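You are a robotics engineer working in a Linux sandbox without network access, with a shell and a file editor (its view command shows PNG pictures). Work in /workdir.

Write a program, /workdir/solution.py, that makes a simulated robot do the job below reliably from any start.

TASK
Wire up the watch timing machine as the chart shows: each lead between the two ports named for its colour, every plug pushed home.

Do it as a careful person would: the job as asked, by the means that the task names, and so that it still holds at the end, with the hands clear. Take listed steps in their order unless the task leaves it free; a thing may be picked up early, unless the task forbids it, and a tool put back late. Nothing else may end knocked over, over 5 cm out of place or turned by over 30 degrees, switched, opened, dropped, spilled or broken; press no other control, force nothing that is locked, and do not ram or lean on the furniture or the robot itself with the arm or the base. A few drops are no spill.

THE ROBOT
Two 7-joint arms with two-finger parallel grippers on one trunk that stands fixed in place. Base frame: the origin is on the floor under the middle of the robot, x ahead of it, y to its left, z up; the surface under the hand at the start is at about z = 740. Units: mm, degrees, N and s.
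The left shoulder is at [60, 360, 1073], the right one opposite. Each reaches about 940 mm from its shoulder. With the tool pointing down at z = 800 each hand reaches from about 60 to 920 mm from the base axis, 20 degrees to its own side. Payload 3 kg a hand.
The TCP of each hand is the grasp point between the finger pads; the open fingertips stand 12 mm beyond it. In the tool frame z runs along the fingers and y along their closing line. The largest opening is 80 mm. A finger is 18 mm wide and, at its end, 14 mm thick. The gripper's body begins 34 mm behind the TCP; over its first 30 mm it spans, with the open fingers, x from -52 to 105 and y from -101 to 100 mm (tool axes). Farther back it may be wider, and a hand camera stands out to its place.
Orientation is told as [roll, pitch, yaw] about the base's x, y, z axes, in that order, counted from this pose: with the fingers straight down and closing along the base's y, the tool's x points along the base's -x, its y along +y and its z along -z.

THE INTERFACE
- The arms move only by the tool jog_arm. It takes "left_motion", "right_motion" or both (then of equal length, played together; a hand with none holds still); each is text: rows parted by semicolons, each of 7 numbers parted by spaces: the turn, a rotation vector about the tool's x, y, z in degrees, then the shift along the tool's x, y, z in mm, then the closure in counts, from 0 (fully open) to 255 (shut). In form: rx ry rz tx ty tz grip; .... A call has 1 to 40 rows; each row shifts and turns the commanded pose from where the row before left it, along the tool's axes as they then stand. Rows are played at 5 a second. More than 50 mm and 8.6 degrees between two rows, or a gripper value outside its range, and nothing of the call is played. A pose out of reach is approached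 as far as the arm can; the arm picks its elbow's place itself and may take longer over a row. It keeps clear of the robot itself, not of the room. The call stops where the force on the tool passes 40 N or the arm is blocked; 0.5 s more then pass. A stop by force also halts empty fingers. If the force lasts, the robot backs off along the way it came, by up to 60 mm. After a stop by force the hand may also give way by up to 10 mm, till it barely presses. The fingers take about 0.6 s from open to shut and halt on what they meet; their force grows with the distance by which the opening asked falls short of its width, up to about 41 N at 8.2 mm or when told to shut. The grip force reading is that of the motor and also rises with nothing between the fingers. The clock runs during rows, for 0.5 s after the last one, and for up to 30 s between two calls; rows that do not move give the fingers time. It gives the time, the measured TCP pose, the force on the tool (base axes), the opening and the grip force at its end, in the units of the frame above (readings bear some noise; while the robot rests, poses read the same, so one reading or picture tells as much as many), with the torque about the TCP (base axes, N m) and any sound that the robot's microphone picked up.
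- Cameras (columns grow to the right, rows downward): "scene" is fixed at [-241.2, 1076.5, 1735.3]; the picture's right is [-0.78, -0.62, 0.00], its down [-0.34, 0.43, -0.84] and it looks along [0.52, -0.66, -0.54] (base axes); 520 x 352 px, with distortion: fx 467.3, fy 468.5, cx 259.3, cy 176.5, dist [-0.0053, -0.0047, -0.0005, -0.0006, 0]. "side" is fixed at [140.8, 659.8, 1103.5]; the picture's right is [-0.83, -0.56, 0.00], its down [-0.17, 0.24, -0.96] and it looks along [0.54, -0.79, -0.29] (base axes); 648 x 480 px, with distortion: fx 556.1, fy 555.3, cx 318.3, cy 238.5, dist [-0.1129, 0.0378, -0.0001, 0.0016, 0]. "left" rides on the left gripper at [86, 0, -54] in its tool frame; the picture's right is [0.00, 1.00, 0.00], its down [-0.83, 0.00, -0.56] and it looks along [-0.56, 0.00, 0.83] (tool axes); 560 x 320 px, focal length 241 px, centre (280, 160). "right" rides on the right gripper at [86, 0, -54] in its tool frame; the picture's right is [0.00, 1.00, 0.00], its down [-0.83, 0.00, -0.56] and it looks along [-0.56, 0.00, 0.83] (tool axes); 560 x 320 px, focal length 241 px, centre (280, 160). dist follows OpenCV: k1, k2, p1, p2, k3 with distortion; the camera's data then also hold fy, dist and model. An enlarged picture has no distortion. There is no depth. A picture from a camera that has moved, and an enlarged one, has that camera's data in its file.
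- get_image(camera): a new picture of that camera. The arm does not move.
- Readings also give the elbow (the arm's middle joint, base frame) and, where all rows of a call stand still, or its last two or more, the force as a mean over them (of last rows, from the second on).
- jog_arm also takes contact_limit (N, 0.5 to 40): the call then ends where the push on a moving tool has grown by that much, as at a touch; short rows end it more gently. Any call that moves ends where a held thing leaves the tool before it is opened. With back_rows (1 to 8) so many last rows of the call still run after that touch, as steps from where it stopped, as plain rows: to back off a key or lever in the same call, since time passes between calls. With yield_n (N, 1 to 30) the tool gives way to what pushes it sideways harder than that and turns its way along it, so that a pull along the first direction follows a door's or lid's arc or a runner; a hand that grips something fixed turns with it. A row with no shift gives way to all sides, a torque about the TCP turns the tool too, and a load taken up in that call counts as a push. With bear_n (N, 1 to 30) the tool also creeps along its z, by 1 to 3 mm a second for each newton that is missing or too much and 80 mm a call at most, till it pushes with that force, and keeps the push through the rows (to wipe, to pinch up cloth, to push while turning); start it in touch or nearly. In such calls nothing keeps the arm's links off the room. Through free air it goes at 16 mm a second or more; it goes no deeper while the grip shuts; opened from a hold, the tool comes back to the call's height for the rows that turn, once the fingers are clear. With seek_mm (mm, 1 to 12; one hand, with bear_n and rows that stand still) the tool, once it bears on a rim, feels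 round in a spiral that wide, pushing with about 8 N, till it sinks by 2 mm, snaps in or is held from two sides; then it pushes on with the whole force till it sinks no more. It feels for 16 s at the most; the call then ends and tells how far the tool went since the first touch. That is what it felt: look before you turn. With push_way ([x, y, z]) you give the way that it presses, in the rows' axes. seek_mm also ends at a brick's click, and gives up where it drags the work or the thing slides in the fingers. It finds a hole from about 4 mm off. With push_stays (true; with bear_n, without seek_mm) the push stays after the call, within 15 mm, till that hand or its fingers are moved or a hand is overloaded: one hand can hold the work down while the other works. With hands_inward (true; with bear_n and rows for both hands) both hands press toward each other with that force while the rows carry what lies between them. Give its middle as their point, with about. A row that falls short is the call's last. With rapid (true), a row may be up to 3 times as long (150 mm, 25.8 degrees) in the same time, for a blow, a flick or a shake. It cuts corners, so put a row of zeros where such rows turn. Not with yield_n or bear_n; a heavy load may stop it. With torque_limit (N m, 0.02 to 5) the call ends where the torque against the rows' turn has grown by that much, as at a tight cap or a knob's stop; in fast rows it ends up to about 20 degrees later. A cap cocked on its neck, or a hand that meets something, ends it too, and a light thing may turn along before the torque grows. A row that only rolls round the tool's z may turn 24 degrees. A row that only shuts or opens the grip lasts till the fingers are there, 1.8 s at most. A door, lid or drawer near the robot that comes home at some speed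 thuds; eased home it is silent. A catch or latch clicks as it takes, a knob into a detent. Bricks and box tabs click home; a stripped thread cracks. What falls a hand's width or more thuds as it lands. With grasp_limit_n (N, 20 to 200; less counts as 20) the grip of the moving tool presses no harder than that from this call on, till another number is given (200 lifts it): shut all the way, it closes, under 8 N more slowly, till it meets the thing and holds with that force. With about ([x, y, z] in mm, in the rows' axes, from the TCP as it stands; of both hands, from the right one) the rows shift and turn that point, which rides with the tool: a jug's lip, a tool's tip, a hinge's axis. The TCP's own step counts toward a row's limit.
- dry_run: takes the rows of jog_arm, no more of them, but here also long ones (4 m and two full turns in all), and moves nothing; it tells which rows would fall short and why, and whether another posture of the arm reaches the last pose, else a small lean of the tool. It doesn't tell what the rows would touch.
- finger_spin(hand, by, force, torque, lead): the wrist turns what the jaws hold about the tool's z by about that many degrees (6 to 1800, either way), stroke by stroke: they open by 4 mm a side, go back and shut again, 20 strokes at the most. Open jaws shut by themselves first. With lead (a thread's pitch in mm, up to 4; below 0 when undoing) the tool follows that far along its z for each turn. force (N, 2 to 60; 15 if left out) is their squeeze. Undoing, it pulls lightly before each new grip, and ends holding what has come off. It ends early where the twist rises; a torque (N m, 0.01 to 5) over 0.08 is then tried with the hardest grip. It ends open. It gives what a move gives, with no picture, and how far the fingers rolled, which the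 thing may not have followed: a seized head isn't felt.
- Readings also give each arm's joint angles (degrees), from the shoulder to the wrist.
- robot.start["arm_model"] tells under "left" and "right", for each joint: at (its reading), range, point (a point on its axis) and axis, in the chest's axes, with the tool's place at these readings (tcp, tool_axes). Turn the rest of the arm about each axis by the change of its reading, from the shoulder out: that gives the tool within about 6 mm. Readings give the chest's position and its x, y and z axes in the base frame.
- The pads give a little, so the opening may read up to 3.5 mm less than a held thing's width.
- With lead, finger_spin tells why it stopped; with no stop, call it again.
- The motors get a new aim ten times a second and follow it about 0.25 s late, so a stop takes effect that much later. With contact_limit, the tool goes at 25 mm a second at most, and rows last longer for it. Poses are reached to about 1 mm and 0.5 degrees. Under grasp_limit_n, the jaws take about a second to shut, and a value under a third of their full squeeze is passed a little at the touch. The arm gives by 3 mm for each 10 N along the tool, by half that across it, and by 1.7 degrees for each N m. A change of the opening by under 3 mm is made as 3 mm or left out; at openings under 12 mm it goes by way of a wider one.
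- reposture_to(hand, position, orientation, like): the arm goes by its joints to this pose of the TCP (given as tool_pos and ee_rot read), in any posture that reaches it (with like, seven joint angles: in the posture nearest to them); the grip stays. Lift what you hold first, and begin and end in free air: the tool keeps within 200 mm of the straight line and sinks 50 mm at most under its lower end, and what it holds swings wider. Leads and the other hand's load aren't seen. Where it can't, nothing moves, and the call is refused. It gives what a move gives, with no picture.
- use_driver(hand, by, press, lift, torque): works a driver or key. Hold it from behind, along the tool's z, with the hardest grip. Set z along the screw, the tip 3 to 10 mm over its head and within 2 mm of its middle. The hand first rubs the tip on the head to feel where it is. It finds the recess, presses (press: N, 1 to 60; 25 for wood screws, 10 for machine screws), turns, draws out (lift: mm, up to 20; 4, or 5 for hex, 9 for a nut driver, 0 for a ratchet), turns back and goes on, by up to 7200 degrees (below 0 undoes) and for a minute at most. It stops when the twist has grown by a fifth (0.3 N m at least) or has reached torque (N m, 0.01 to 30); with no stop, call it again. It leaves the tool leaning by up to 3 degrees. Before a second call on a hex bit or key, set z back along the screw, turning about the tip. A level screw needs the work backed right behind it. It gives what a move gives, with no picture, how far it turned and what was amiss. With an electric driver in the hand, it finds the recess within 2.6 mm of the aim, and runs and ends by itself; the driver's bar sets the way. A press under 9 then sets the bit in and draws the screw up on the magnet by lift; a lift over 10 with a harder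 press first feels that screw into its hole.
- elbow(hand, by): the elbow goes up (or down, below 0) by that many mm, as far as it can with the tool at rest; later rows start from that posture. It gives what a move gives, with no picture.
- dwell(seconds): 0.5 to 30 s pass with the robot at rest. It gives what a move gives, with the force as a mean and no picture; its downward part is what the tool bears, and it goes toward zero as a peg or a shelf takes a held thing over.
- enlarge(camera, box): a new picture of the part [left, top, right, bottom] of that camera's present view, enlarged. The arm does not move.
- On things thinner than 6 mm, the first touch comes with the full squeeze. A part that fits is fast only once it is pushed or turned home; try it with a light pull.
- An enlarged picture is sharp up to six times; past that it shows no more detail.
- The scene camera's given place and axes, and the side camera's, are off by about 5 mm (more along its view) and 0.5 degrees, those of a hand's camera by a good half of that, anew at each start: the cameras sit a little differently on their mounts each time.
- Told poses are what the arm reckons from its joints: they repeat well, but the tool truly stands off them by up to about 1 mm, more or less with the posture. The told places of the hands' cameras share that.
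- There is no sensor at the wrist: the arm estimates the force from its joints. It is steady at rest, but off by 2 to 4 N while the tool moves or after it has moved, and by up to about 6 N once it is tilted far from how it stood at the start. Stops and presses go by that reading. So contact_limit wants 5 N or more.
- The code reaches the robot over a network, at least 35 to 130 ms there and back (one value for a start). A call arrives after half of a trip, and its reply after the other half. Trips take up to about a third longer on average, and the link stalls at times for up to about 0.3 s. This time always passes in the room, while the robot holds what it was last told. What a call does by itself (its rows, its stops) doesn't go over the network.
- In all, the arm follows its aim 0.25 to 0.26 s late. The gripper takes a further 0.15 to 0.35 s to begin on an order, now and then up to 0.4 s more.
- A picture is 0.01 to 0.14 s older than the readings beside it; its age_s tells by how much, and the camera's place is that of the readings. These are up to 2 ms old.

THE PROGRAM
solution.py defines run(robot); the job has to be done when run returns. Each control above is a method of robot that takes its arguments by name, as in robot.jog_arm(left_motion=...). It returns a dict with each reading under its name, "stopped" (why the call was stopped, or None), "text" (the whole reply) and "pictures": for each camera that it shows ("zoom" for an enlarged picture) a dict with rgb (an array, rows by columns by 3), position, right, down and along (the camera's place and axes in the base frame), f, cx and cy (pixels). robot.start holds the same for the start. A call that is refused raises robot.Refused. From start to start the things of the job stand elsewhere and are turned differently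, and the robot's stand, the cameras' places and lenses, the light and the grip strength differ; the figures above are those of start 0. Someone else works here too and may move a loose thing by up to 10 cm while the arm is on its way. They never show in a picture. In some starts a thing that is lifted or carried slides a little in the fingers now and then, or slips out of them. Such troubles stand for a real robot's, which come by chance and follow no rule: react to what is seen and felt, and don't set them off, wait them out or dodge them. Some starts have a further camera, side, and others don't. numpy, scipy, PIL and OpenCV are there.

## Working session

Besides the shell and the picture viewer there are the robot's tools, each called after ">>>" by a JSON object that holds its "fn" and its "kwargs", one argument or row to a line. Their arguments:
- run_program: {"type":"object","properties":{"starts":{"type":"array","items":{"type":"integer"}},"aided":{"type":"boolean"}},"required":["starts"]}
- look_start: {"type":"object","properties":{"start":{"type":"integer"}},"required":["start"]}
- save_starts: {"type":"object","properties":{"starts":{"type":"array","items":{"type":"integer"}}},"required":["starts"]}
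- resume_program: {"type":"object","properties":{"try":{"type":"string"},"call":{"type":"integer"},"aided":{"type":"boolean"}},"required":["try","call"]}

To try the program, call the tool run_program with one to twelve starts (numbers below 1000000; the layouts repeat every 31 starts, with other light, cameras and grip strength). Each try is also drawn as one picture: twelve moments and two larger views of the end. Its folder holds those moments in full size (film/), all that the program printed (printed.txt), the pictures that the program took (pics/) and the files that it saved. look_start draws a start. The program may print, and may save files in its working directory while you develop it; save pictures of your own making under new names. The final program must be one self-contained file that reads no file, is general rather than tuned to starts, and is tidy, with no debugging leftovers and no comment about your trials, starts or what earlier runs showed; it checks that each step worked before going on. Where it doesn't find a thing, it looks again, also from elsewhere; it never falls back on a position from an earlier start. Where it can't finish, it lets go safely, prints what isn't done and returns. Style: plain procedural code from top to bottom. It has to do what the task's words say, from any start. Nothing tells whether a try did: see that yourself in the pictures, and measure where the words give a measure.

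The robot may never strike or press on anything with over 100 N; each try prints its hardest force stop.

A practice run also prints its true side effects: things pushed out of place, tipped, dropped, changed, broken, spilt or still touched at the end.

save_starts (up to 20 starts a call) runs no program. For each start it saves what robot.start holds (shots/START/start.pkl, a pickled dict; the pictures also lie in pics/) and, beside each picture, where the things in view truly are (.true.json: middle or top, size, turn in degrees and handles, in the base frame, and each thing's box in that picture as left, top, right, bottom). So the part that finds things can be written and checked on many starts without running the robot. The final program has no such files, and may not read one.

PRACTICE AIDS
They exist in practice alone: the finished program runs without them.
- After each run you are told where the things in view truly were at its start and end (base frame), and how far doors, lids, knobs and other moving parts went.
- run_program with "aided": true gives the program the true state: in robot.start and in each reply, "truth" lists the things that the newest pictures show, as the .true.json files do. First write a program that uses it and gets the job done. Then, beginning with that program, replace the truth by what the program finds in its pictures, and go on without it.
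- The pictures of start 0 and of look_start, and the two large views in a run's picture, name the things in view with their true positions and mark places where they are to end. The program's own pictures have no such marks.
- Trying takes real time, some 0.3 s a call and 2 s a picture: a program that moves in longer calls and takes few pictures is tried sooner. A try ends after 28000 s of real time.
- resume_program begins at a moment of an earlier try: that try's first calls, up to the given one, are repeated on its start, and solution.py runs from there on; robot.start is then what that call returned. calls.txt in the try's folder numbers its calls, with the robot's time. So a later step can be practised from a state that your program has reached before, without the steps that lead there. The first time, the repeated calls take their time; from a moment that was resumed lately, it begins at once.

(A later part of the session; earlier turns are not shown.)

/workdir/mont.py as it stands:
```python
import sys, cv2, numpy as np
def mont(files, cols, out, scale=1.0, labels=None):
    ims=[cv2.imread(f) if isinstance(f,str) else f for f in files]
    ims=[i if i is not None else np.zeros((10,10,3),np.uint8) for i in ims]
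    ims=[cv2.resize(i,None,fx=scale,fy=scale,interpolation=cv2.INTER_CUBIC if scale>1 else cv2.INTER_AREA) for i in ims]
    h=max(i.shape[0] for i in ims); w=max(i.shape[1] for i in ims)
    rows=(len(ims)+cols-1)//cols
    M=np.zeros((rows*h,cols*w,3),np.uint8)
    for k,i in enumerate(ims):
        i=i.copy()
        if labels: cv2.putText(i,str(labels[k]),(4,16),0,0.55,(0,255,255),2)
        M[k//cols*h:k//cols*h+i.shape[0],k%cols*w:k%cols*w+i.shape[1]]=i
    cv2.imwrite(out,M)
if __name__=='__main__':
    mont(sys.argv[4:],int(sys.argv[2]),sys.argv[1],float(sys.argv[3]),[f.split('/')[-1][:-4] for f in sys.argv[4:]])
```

View /workdir/tmp/a.png

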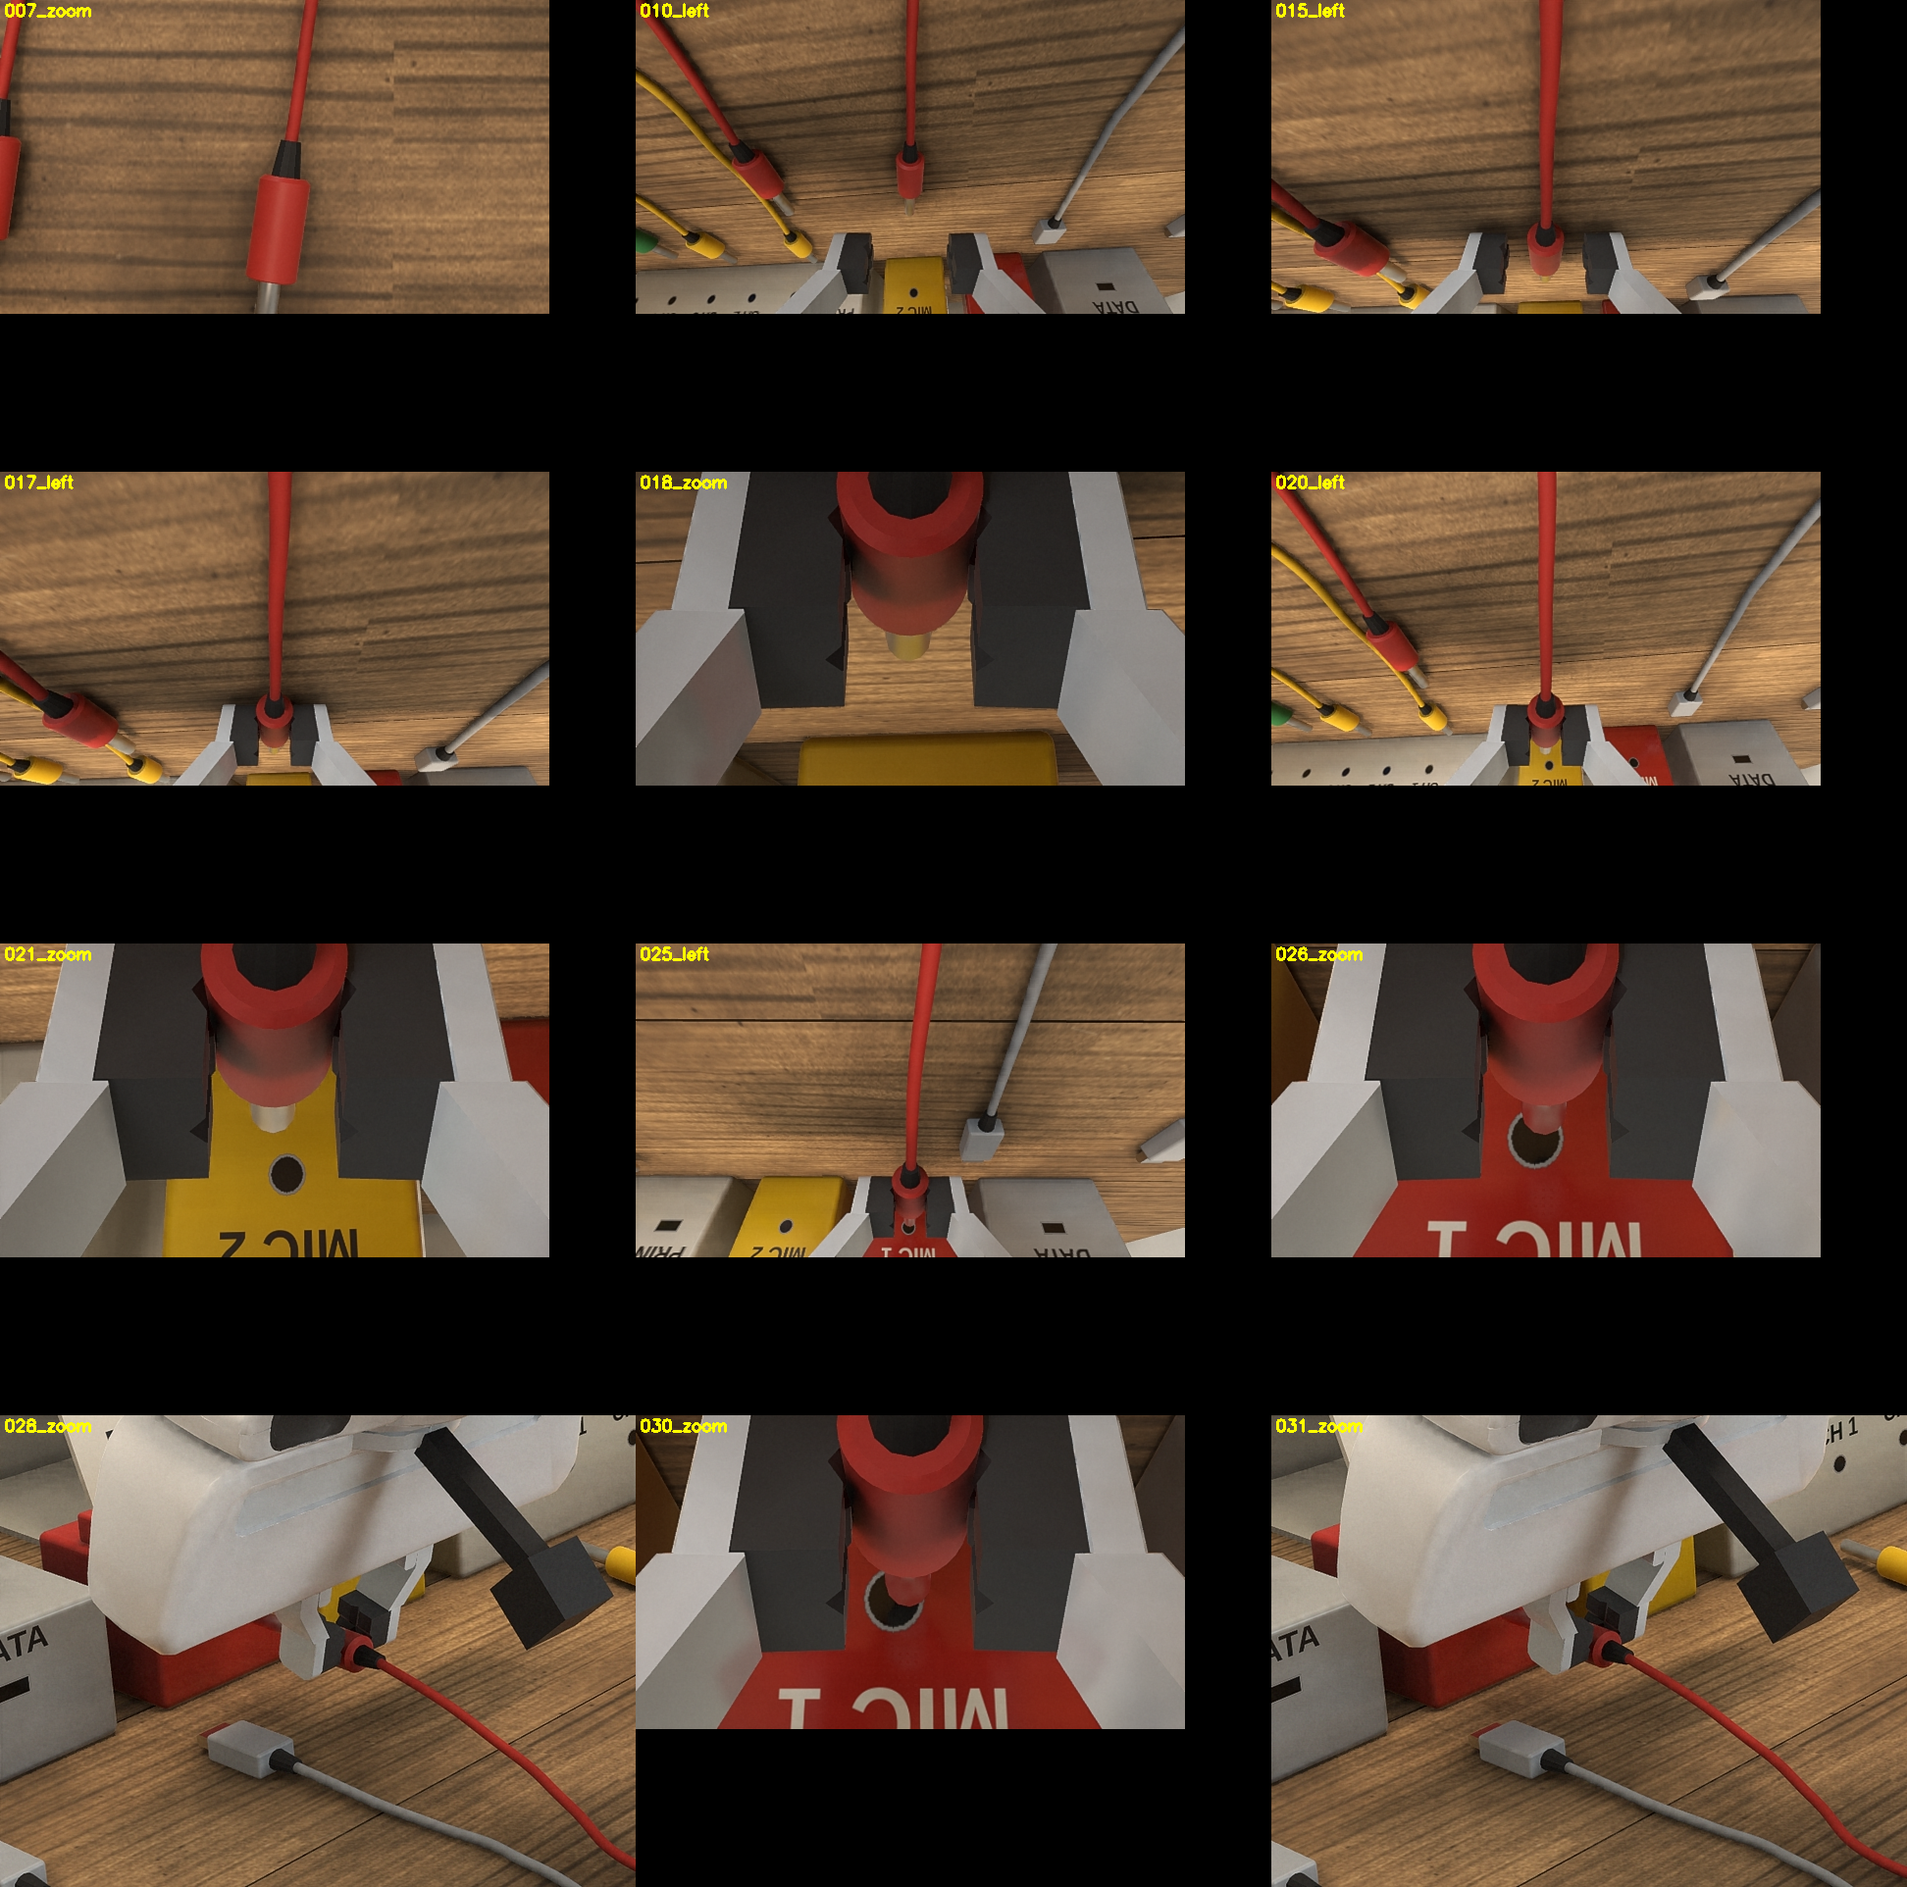

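```bash
cd /workdir; cat > xlib.py <<'E'
import numpy as np, cv2, pickle, time
from scipy.spatial.transform import Rotation as Rot
np.set_printoptions(precision=2,suppress=True,linewidth=160)
R0=np.diag([-1.,1,-1])
def rot(roll=0,pitch=0,yaw=0): return Rot.from_euler('xyz',[roll,pitch,yaw],degrees=True).as_matrix()@R0
S={}
grip={'left':0,'right':0}
CMD={}
def init(robot):
    S['robot']=robot; S['r']=robot.start
    for h in grip: CMD[h]=pose(h)
def pose(h):
    r=S['r']; return np.array(r[h+'_tool_pos']),rot(*r[h+'_ee_rot'])
def show(h,tag=''):
    r=S['r']
    ex={k:v for k,v in r.items() if not k.startswith(('left','right','chest','stopped')) and k not in('text','t','pictures','truth')}
    if S.get('quiet'): return
    print(tag,r[h+'_tool_pos'],r[h+'_ee_rot'],'F',r[h+'_contact_force'],'gap',r[h+'_finger_gap'],(r['stopped'] or '')[:S.get('sl',60)],ex or '')
def rows_to(h,p1,R1,step=40):
    p0,Ra=CMD[h]
    p1=np.array(p1,float)
    rv=Rot.from_matrix(Ra.T@R1).as_rotvec()
    n=int(max(1,np.ceil(np.linalg.norm(p1-p0)/step),np.ceil(np.degrees(np.linalg.norm(rv))/7)))
    rows=[];R=Ra
    for i in range(n):
        t=R.T@(p1-p0)/n
        rows.append(' '.join('%.3f'%v for v in [*np.degrees(rv/n),*t])+' %d'%grip[h])
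        R=R@Rot.from_rotvec(rv/n).as_matrix()
    CMD[h]=(p1,R1)
    return rows
def jog(h,rows,tag='',**kw):
    S['r']=S['robot'].jog_arm(**{h+'_motion':';'.join(rows)},**kw); show(h,tag)
    if S['r']['stopped'] or 'bear_n' in kw: CMD[h]=(pose(h)[0],CMD[h][1])
    return S['r']
def go(h,p1,R1,step=40,tag='go',settle=0,**kw): return jog(h,rows_to(h,p1,R1,step)+['0 0 0 0 0 0 %d'%grip[h]]*settle,tag+' '+str(np.round(p1,1)),**kw)
def still(h,n=1,tag='still',**kw): return jog(h,['0 0 0 0 0 0 %d'%grip[h]]*n,tag,**kw)
def shift(h,d,step=40,**kw):
    p,R=CMD[h]; return go(h,p+np.array(d),R,step,'sh',**kw)
def opening(h,mm): grip[h]=int(round(255*(1-mm/80)))
def dwell(h,s): S['r']=S['robot'].dwell(seconds=s); show(h,'dwell')
def zoom(c,box): return S['robot'].enlarge(camera=c,box=box)
def plugs(name,cam='side'):
    return [t for t in S['robot'].get_image(camera=cam)['truth'] if t['name']==name]
E
cat > exp.py <<'E'
def run(robot):
    init(robot); h='left'; opening(h,0); still(h,3)
    CMD[h]=pose(h); R=rot(0,-15,0)
    go(h,[716,172.7,783],R,settle=2); zoom(h,[210,240,350,320])
    for i in range(20):
        shift(h,[2,0,0])
        if i in (2,8): zoom(h,[210,240,350,320])
        if abs(S['r'][h+'_contact_force'][0])>30: break
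    print(S['r']['text'][-600:])
    zoom(h,[210,240,350,320]); zoom('side',[140,270,240,345]); print(plugs('red plug'))
    for i in range(8):
        shift(h,[-2,0,0])
E
cat xlib.py exp.py > solution.py
```

```text
(no output)
```

>>> {"fn": "resume_program", "kwargs": {
  "try": "004_start0",
  "call": 29,
  "aided": true
}}

```text
start 0: the program ran to its end; ended at 46 s after 36 calls; force stops 0; side effects: tm red lead a is still touched; picture: runs/005_start0/film.png
truly, at the start (base frame, mm): grey lead middle [590.0, 261.0, 742.0]; grey plug middle [710.0, 315.0, 745.0], turned -89.0 degrees; grey plug middle [711.0, 211.0, 745.0], turned -89.0 degrees; red lead middle [502.0, 88.0, 742.0]; red plug middle [628.0, 111.0, 747.0], turned -98.0 degrees; red plug middle [616.0, 32.0, 747.0], turned -98.0 degrees; yellow lead middle [589.0, -23.0, 742.0]; yellow plug middle [714.0, 3.0, 747.0], turned -97.0 degrees; yellow plug middle [704.0, -77.0, 747.0], turned -97.0 degrees; green lead middle [555.0, -139.0, 743.0]; green plug middle [684.0, -124.0, 747.0], turned -96.0 degrees; green plug middle [663.0, -199.0, 747.0], turned -104.0 degrees; blue lead middle [547.0, -208.0, 742.0]; blue plug middle [668.0, -164.0, 747.0], turned -87.0 degrees; blue plug middle [668.0, -245.0, 747.0], turned -89.0 degrees; black lead middle [571.0, -528.0, 742.0]
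truly, at the end (base frame, mm): grey lead middle [590.0, 261.0, 742.0]; grey plug middle [710.0, 315.0, 745.0], turned -89.0 degrees; grey plug middle [711.0, 211.0, 745.0], turned -89.0 degrees; red lead middle [591.0, 149.0, 749.0]; red plug middle [759.0, 173.0, 774.0], turned -90.0 degrees; red plug middle [616.0, 26.0, 747.0], turned -116.0 degrees; yellow lead middle [589.0, -23.0, 742.0]; yellow plug middle [714.0, 2.0, 747.0], turned -97.0 degrees; yellow plug middle [704.0, -77.0, 747.0], turned -97.0 degrees; green lead middle [555.0, -139.0, 743.0]; green plug middle [684.0, -124.0, 747.0], turned -96.0 degrees; green plug middle [663.0, -199.0, 747.0], turned -104.0 degrees; blue lead middle [547.0, -208.0, 742.0]; blue plug middle [668.0, -164.0, 747.0], turned -87.0 degrees; blue plug middle [668.0, -245.0, 747.0], turned -89.0 degrees; black lead middle [571.0, -528.0, 742.0]
783. ] [738.5, 172.9, 782.7] [0.1, -14.8, -0.2] F [-4.8, 1.4, -3.5] gap 12.5  
sh [742.  172.7 783. ] [739.5, 172.8, 782.8] [0.2, -14.7, -0.1] F [-7.2, 1.8, -3.2] gap 12.5  
sh [744.  172.7 783. ] [740.6, 172.8, 782.7] [0.2, -14.6, -0.1] F [-7.9, 1.8, -2.3] gap 12.5  
sh [746.  172.7 783. ] [740.9, 172.7, 782.7] [0.2, -14.6, -0.1] F [-12.8, 2.6, -0.7] gap 12.5  
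sh [748.  172.7 783. ] [743.7, 172.8, 782.7] [0.2, -14.6, -0.1] F [-12.1, 3.1, -1.5] gap 12.5  
sh [750.  172.7 783. ] [745.7, 172.9, 783.1] [0.2, -14.7, 0.0] F [-12.3, 3.4, -1.5] gap 12.5  
sh [752.  172.7 783. ] [748.3, 173.0, 782.7] [0.2, -14.6, -0.1] F [-12.8, 3.9, -1.3] gap 12.5  
sh [754.  172.7 783. ] [749.5, 172.7, 782.9] [0.2, -14.6, -0.1] F [-12.1, 3.5, -1.7] gap 12.5  
sh [756.  172.7 783. ] [751.8, 172.9, 782.9] [0.2, -14.6, -0.1] F [-12.4, 4.1, -1.8] gap 12.5  {'heard': 'snap'}
eft_gripper_force: 40.9
left_joint angles: [18.5, 47.7, -3.5, 96.4, -4.5, 22.0, 20.4]
left_elbow: [335.9, 273.0, 1225.1]
right_tool_pos: [503.7, -364.0, 1022.2]
right_ee_rot: [0.0, 0.0, 0.0]
right_contact_force: [0.1, -0.3, 0.3]
right_torque: [0.06, -0.07, -0.17]
right_finger_gap: 79.9
right_gripper_force: 0.0
right_joint angles: [-1.7, -14.3, 1.1, 142.1, 0.3, 52.2, -0.8]
right_elbow: [62.2, -357.9, 1399.9]
left joints allow a turn about the tool's z of: [260.0, -130.0]
chest position: [-0.3, 0.1, 1073.0]
chest axes: [[1.0, 0.0, 0.0003], [0.0, 1.0, -0.0001], [-0.0003, 0.0001, 1.0]]
heard: snap
[{'name': 'red plug', 'centre': [766.0, 173.0, 774.0], 'size': [14.0, 14.0, 68.0], 'yaw': -90.0, 'tilt': 90, 'foot_top_z': [767.0, 781.0]}, {'name': 'red plug', 'centre': [616.0, 26.0, 747.0], 'size': [14.0, 14.0, 68.0], 'yaw': -115.0, 'tilt': 90, 'foot_top_z': [740.0, 754.0]}]
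sh [754.  172.7 783. ] [751.8, 172.9, 782.9] [0.2, -14.7, 0.0] F [-7.2, 3.8, -3.4] gap 12.5  
sh [752.  172.7 783. ] [751.7, 173.0, 782.8] [0.1, -14.8, -0.2] F [-0.4, 1.4, -5.0] gap 12.5  
sh [750.  172.7 783. ] [751.7, 173.1, 782.7] [0.1, -15.0, -0.2] F [6.9, 0.9, -6.7] gap 12.5  
sh [748.  172.7 783. ] [751.6, 173.2, 782.9] [0.0, -15.1, -0.3] F [11.2, 0.1, -7.6] gap 12.5  
sh [746.  172.7 783. ] [749.6, 172.9, 782.9] [0.0, -15.1, -0.2] F [12.1, 0.5, -8.2] gap 12.5  
sh [744.  172.7 783. ] [748.2, 173.2, 782.7] [0.0, -15.2, -0.2] F [12.0, 0.6, -6.5] gap 12.5  
sh [742.  172.7 783. ] [745.7, 173.2, 782.9] [0.0, -15.3, -0.2] F [12.2, 0.4, -5.4] gap 12.5  
sh [740.  172.7 783. ] [744.3, 173.0, 783.0] [0.0, -15.2, -0.2] F [12.1, -0.2, -5.8] gap 12.5
```

```bash
cd /workdir; d=runs/005_start0; head -15 $d/printed.txt; python3 mont.py tmp/a.png 3 0.7 $(ls $d/pics/*.png | grep zoom)
```

```text
still [712.2, 175.0, 781.8] [0.1, -15.2, 0.2] F [0.6, 0.6, -0.6] gap 12.5  
go [716.  172.7 783. ] [715.7, 172.5, 782.9] [0.1, -15.1, -0.3] F [0.2, 0.5, 0.0] gap 12.5  
sh [718.  172.7 783. ] [718.3, 172.1, 783.2] [0.1, -15.1, -0.3] F [0.0, 0.4, -0.7] gap 12.5  
sh [720.  172.7 783. ] [720.0, 172.2, 783.1] [0.1, -15.1, -0.3] F [-0.6, 0.4, -0.4] gap 12.5  
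sh [722.  172.7 783. ] [721.9, 172.3, 783.3] [0.1, -15.1, -0.3] F [-0.4, 0.5, -0.6] gap 12.5  
sh [724.  172.7 783. ] [723.2, 172.2, 782.8] [0.1, -15.0, -0.3] F [-1.8, 0.6, -1.2] gap 12.5  
sh [726.  172.7 783. ] [725.0, 173.1, 782.5] [0.1, -14.8, -0.3] F [-2.8, 0.6, -3.1] gap 12.5  
sh [728.  172.7 783. ] [727.6, 172.9, 782.6] [0.1, -14.9, -0.1] F [-2.1, 1.8, -2.1] gap 12.5  
sh [730.  172.7 783. ] [729.1, 173.1, 782.7] [0.1, -14.9, -0.3] F [-1.3, 0.6, -2.5] gap 12.5  
sh [732.  172.7 783. ] [731.1, 172.8, 782.7] [0.1, -14.8, -0.1] F [-1.6, 1.2, -2.6] gap 12.5  
sh [734.  172.7 783. ] [732.9, 172.9, 782.7] [0.1, -14.8, -0.2] F [-3.7, 1.0, -3.4] gap 12.5  
sh [736.  172.7 783. ] [734.8, 172.8, 782.7] [0.1, -14.8, -0.2] F [-4.4, 1.2, -3.2] gap 12.5  
sh [738.  172.7 783. ] [736.6, 173.0, 782.6] [0.1, -14.8, -0.2] F [-4.0, 0.9, -3.1] gap 12.5  
sh [740.  172.7 783. ] [738.5, 172.9, 782.7] [0.1, -14.8, -0.2] F [-4.8, 1.4, -3.5] gap 12.5  
sh [742.  172.7 783. ] [739.5, 172.8, 782.8] [0.2, -14.7, -0.1] F [-7.2, 1.8, -3.2] gap 12.5  
```

View /workdir/tmp/a.png

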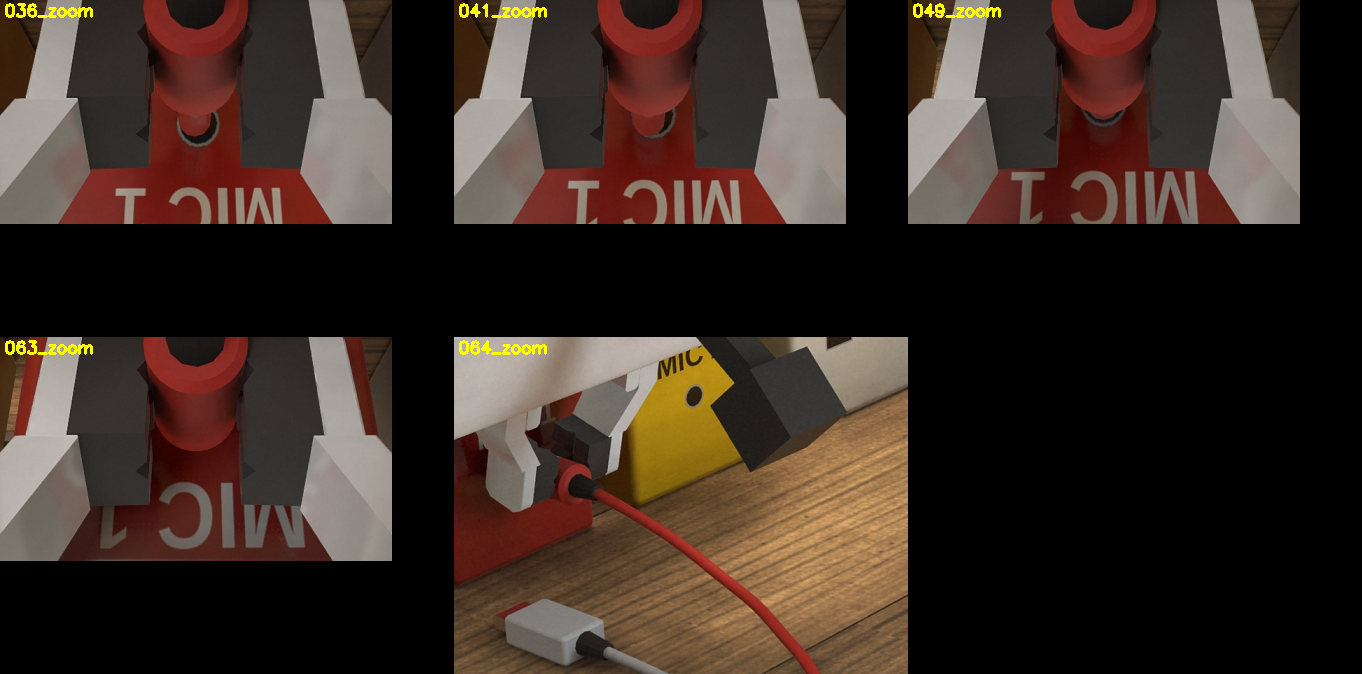

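```bash
cd /workdir; cat > exp.py <<'E'
def pick(h,g,a,tilt=-15):
    R=rot(0,tilt,a); opening(h,32)
    tip=np.array([g[0],g[1],744.0]); p=tip-12*R[:,2]
    go(h,p+[0,0,40],R); go(h,p+[0,0,0],R,settle=1)
    opening(h,0); still(h); shift(h,[0,0,40])
def sweep(h,P,tests,depth):
    for dy,dz,yaw,pit,roll in tests:
        S['quiet']=True
        R=rot(roll,-15+pit,yaw); Rw=R@rot(0,-15,0).T
        tipoff=np.array([S['reach'],0,-8.5])
        p=P+tipoff-Rw@tipoff+[0,dy,dz]
        go(h,p,R,settle=2)
        r=shift(h,[depth,0,0],step=2,contact_limit=25)
        a=pose(h)[0]-p
        print((dy,dz,yaw,pit,roll),a,r[h+'_contact_force'],r.get('heard'),bool(r['stopped']))
        go(h,p-[6,0,0],R,step=4)
        S['quiet']=False
def run(robot):
    init(robot); h='left'
    go(h,[690,211,850],rot(0,34,0),settle=2); zoom(h,[187,107,373,213])
    pick(h,[707,211],1)
    go(h,[735,264.7,782.5],rot(0,-15,0),settle=2); zoom(h,[210,240,350,320]); print(plugs('grey plug'))
    S['reach']=30
    T=[(0,0,0,0,0),(1,0,0,0,0),(-1,0,0,0,0),(2,0,0,0,0),(-2,0,0,0,0),(0,1,0,0,0),(0,-1,0,0,0),(0,2,0,0,0),(0,-2,0,0,0),(0,0,4,0,0),(0,0,0,4,0),(0,0,0,-4,0),(0,0,0,0,5),(0,0,0,0,0)]
    sweep(h,np.array([735,264.7,782.5]),T,27)
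    zoom(h,[210,240,350,320]);print(plugs('grey plug'))
    h='right'
    go(h,[690,-505,850],rot(0,34,0),settle=2); zoom(h,[187,107,373,213])
    pick(h,[702,-506.5],32)
    go(h,[700,-400,800],rot(0,-15,0),settle=2); robot.get_image(camera=h)
    go(h,[735,-211,784],rot(0,-15,0),settle=2); zoom(h,[210,240,350,320])
E
cat xlib.py exp.py > solution.py
```

```text
(no output)
```

>>> {"fn": "run_program", "kwargs": {
  "starts": [0],
  "aided": true
}}

```text
start 0: the program ran to its end; ended at 104 s after 63 calls; force stops 0; side effects: tm grey lead b is still touched; tm black lead b is still touched; picture: runs/006_start0/film.png
truly, at the start (base frame, mm): grey lead middle [590.0, 261.0, 742.0]; grey plug middle [710.0, 315.0, 745.0], turned -89.0 degrees; grey plug middle [711.0, 211.0, 745.0], turned -89.0 degrees; red lead middle [502.0, 88.0, 742.0]; red plug middle [628.0, 111.0, 747.0], turned -98.0 degrees; red plug middle [616.0, 32.0, 747.0], turned -98.0 degrees; yellow lead middle [589.0, -23.0, 742.0]; yellow plug middle [714.0, 3.0, 747.0], turned -97.0 degrees; yellow plug middle [704.0, -77.0, 747.0], turned -97.0 degrees; green lead middle [555.0, -139.0, 743.0]; green plug middle [684.0, -124.0, 747.0], turned -96.0 degrees; green plug middle [663.0, -199.0, 747.0], turned -104.0 degrees; blue lead middle [547.0, -208.0, 742.0]; blue plug middle [668.0, -164.0, 747.0], turned -87.0 degrees; blue plug middle [668.0, -245.0, 747.0], turned -89.0 degrees; black lead middle [571.0, -528.0, 742.0]
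truly, at the end (base frame, mm): grey lead middle [605.0, 273.0, 747.0]; grey plug middle [710.0, 315.0, 745.0], turned -90.0 degrees; grey plug middle [735.0, 265.0, 773.0], turned -90.0 degrees; red lead middle [502.0, 88.0, 742.0]; red plug middle [628.0, 111.0, 747.0], turned -98.0 degrees; red plug middle [616.0, 32.0, 747.0], turned -98.0 degrees; yellow lead middle [589.0, -23.0, 742.0]; yellow plug middle [714.0, 3.0, 747.0], turned -97.0 degrees; yellow plug middle [704.0, -77.0, 747.0], turned -97.0 degrees; green lead middle [555.0, -139.0, 743.0]; green plug middle [684.0, -124.0, 747.0], turned -96.0 degrees; green plug middle [663.0, -199.0, 747.0], turned -104.0 degrees; blue lead middle [547.0, -207.0, 742.0]; blue plug middle [668.0, -164.0, 747.0], turned -87.0 degrees; blue plug middle [668.0, -244.0, 747.0], turned -89.0 degrees; black lead middle [615.0, -275.0, 749.0]
 [703.6, 210.5, 795.9] [0.1, -14.9, 0.9] F [0.3, -0.5, -1.2] gap 32.2  
go [703.9 210.9 755.6] [703.6, 211.3, 756.0] [0.0, -14.9, 0.9] F [0.8, 0.3, -1.2] gap 32.2  
still [703.7, 211.4, 756.0] [0.0, -14.9, 0.9] F [0.8, 0.4, -1.2] gap 16.1  
sh [703.9 210.9 795.6] [703.8, 211.3, 795.5] [0.0, -14.9, 0.9] F [-0.8, 0.4, 0.8] gap 16.1  
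go [735.  264.7 782.5] [735.2, 265.0, 782.5] [0.0, -14.9, 0.0] F [-1.0, -0.1, -0.7] gap 16.1  
[{'name': 'grey plug', 'centre': [710.0, 315.0, 745.0], 'size': [17.0, 10.0, 47.0], 'yaw': -89.0, 'tilt': 90, 'foot_top_z': [740.0, 750.0]}, {'name': 'grey plug', 'centre': [743.0, 265.0, 771.0], 'size': [17.0, 10.0, 47.0], 'yaw': -90.0, 'tilt': 90, 'foot_top_z': [766.0, 776.0]}]
(0, 0, 0, 0, 0) [ 5.   0.5 -0.2] [-1.7, -0.3, -1.5] None True
(1, 0, 0, 0, 0) [ 9.  -1.  -0.9] [-1.3, 0.9, -1.8] None True
(-1, 0, 0, 0, 0) [13.3  1.   1.4] [-2.4, 0.9, 0.0] snap True
(2, 0, 0, 0, 0) [ 8.8 -1.5 -0.7] [3.6, -1.0, -3.5] None True
(-2, 0, 0, 0, 0) [13.1  2.1 -0.2] [-0.9, 0.1, -1.0] snap True
(0, 1, 0, 0, 0) [14.  -0.1 -0.1] [-1.6, 2.0, 0.0] snap True
(0, -1, 0, 0, 0) [13.8 -0.1  1.6] [-2.8, 2.0, 1.3] snap True
(0, 2, 0, 0, 0) [13.7  0.2 -1.1] [-2.8, 2.2, -1.7] snap True
(0, -2, 0, 0, 0) [ 5.1 -0.9  0.2] [-3.2, 0.8, 2.4] None True
(0, 0, 4, 0, 0) [13.33  0.49  0.4 ] [-1.0, 1.4, 0.5] snap True
(0, 0, 0, 4, 0) [13.93  0.1  -0.37] [-1.3, 1.7, 0.6] snap True
(0, 0, 0, -4, 0) [7.42 0.1  0.11] [-4.4, 1.5, -1.2] None True
(0, 0, 0, 0, 5) [ 6.78 -0.11  0.16] [-5.5, 2.2, 0.7] None True
(0, 0, 0, 0, 0) [11.3 -0.1 -0.6] [2.4, 0.2, -1.7] None True
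[{'name': 'grey plug', 'centre': [710.0, 315.0, 745.0], 'size': [17.0, 10.0, 47.0], 'yaw': -90.0, 'tilt': 90, 'foot_top_z': [740.0, 750.0]}, {'name': 'grey plug', 'centre': [735.0, 265.0, 773.0], 'size': [17.0, 10.0, 47.0], 'yaw': -90.0, 'tilt': 94, 'foot_top_z': [766.0, 780.0]}]
go [ 690 -505  850] [689.8, -505.0, 850.0] [0.1, 34.1, 0.2] F [0.2, -1.7, -0.4] gap 79.9  
go [ 699.4 -508.1  795.6] [699.9, -508.2, 795.3] [0.1, -15.0, 32.0] F [-1.2, 0.6, 0.1] gap 31.7  
go [ 699.4 -508.1  755.6] [699.5, -507.8, 755.2] [0.1, -15.0, 32.0] F [-1.3, -0.4, 1.2] gap 31.7  
still [699.6, -507.8, 755.2] [0.1, -15.0, 32.0] F [-1.2, -0.4, 1.1] gap 10.6  
sh [ 699.4 -508.1  795.6] [699.7, -507.8, 795.6] [0.1, -15.0, 32.0] F [0.2, 0.2, 0.3] gap 10.6  
go [ 700 -400  800] [700.6, -398.9, 800.5] [0.1, -15.0, 0.1] F [-0.6, -0.1, -0.3] gap 10.6  
go [ 735 -211  784] [734.5, -210.8, 784.8] [0.1, -15.0, 0.1] F [-0.6, 1.3, 0.2] gap 10.3
```

```bash
cd /workdir; d=$(ls -d runs/* | tail -1); head -24 $d/printed.txt | cut -c1-200; python3 mont.py tmp/a.png 3 0.8 $(ls $d/pics/*.png | grep -v -e 000_ -e side)
```

```text
go [690 211 850] [690.1, 211.0, 849.9] [0.2, 33.8, 0.0] F [0.4, 2.1, -0.2] gap 79.9  
go [703.9 210.9 795.6] [703.6, 210.5, 795.9] [0.1, -14.9, 0.9] F [0.3, -0.5, -1.2] gap 32.2  
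go [703.9 210.9 755.6] [703.6, 211.3, 756.0] [0.0, -14.9, 0.9] F [0.8, 0.3, -1.2] gap 32.2  
still [703.7, 211.4, 756.0] [0.0, -14.9, 0.9] F [0.8, 0.4, -1.2] gap 16.1  
sh [703.9 210.9 795.6] [703.8, 211.3, 795.5] [0.0, -14.9, 0.9] F [-0.8, 0.4, 0.8] gap 16.1  
go [735.  264.7 782.5] [735.2, 265.0, 782.5] [0.0, -14.9, 0.0] F [-1.0, -0.1, -0.7] gap 16.1  
[{'name': 'grey plug', 'centre': [710.0, 315.0, 745.0], 'size': [17.0, 10.0, 47.0], 'yaw': -89.0, 'tilt': 90, 'foot_top_z': [740.0, 750.0]}, {'name': 'grey plug', 'centre': [743.0, 265.0, 771.0], 'siz
(0, 0, 0, 0, 0) [ 5.   0.5 -0.2] [-1.7, -0.3, -1.5] None True
(1, 0, 0, 0, 0) [ 9.  -1.  -0.9] [-1.3, 0.9, -1.8] None True
(-1, 0, 0, 0, 0) [13.3  1.   1.4] [-2.4, 0.9, 0.0] snap True
(2, 0, 0, 0, 0) [ 8.8 -1.5 -0.7] [3.6, -1.0, -3.5] None True
(-2, 0, 0, 0, 0) [13.1  2.1 -0.2] [-0.9, 0.1, -1.0] snap True
(0, 1, 0, 0, 0) [14.  -0.1 -0.1] [-1.6, 2.0, 0.0] snap True
(0, -1, 0, 0, 0) [13.8 -0.1  1.6] [-2.8, 2.0, 1.3] snap True
(0, 2, 0, 0, 0) [13.7  0.2 -1.1] [-2.8, 2.2, -1.7] snap True
(0, -2, 0, 0, 0) [ 5.1 -0.9  0.2] [-3.2, 0.8, 2.4] None True
(0, 0, 4, 0, 0) [13.33  0.49  0.4 ] [-1.0, 1.4, 0.5] snap True
(0, 0, 0, 4, 0) [13.93  0.1  -0.37] [-1.3, 1.7, 0.6] snap True
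(0, 0, 0, -4, 0) [7.42 0.1  0.11] [-4.4, 1.5, -1.2] None True
(0, 0, 0, 0, 5) [ 6.78 -0.11  0.16] [-5.5, 2.2, 0.7] None True
(0, 0, 0, 0, 0) [11.3 -0.1 -0.6] [2.4, 0.2, -1.7] None True
[{'name': 'grey plug', 'centre': [710.0, 315.0, 745.0], 'size': [17.0, 10.0, 47.0], 'yaw': -90.0, 'tilt': 90, 'foot_top_z': [740.0, 750.0]}, {'name': 'grey plug', 'centre': [735.0, 265.0, 773.0], 'siz
go [ 690 -505  850] [689.8, -505.0, 850.0] [0.1, 34.1, 0.2] F [0.2, -1.7, -0.4] gap 79.9  
go [ 699.4 -508.1  795.6] [699.9, -508.2, 795.3] [0.1, -15.0, 32.0] F [-1.2, 0.6, 0.1] gap 31.7  
```

View /workdir/tmp/a.png

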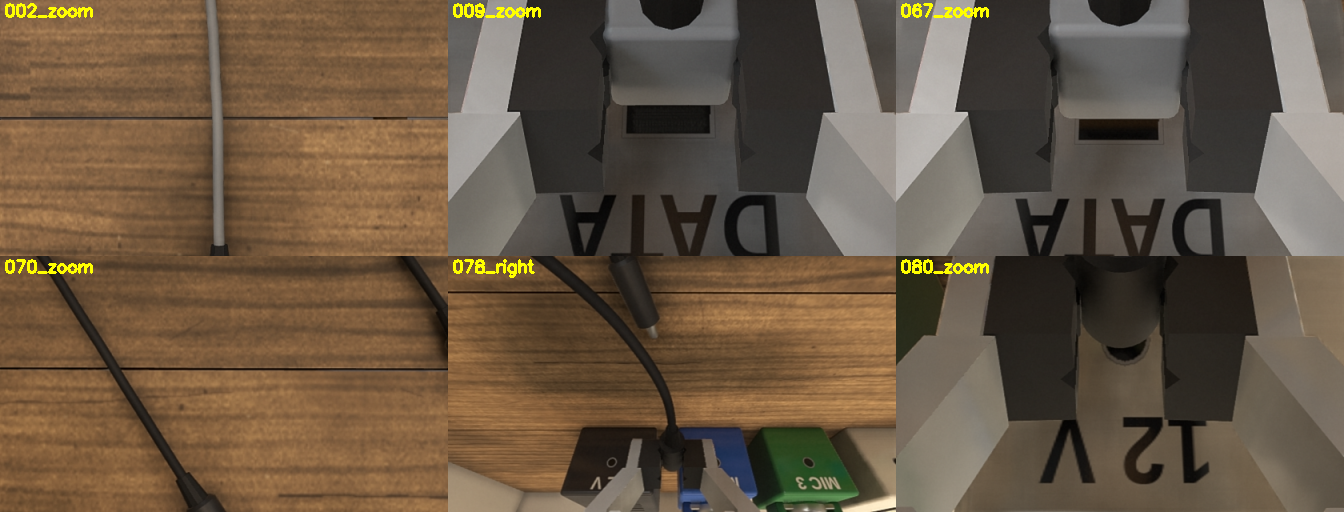

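```bash
cd /workdir; cat > exp.py <<'E'
def run(robot):
    init(robot); S['quiet']=True; D=[]
    def keep(tag,h,r,k):
        p=dict(r['pictures'][k]); p.update(tag=tag,hand=h,pos=S['r'][h+'_tool_pos'],rpy=S['r'][h+'_ee_rot'],gap=S['r'][h+'_finger_gap'],truth=r.get('truth'))
        p['rgb']=cv2.imencode('.png',p['rgb'])[1]; D.append(p)
    for h,s in (('left',1),('right',-1)):
        go(h,[640,s*220,930],rot(0,10,0),settle=2)
        keep('over',h,robot.get_image(camera=h),h)
        keep('f80a',h,zoom(h,[110,220,210,300]),'zoom'); keep('f80b',h,zoom(h,[350,220,450,300]),'zoom')
        opening(h,20); still(h,2); keep('f20',h,zoom(h,[210,225,350,305]),'zoom')
        opening(h,80)
        for y in (40,200,360):
            go(h,[720,s*y,865],rot(0,0,0),settle=2)
            keep('mid',h,robot.get_image(camera=h),h)
            keep('fine',h,zoom(h,[140,10,420,170]),'zoom')
        for y in (400,280,160,40):
            go(h,[690,s*y-(50 if s>0 else 20),815],rot(0,-20,0),settle=2)
            keep('row',h,robot.get_image(camera=h),h)
            keep('port',h,zoom(h,[140,110,420,270]),'zoom')
        go(h,[560,s*380,950],rot(0,0,0))
    pickle.dump(D,open('data.pkl','wb'))
E
cat xlib.py exp.py > solution.py
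```

```text
(no output)
```

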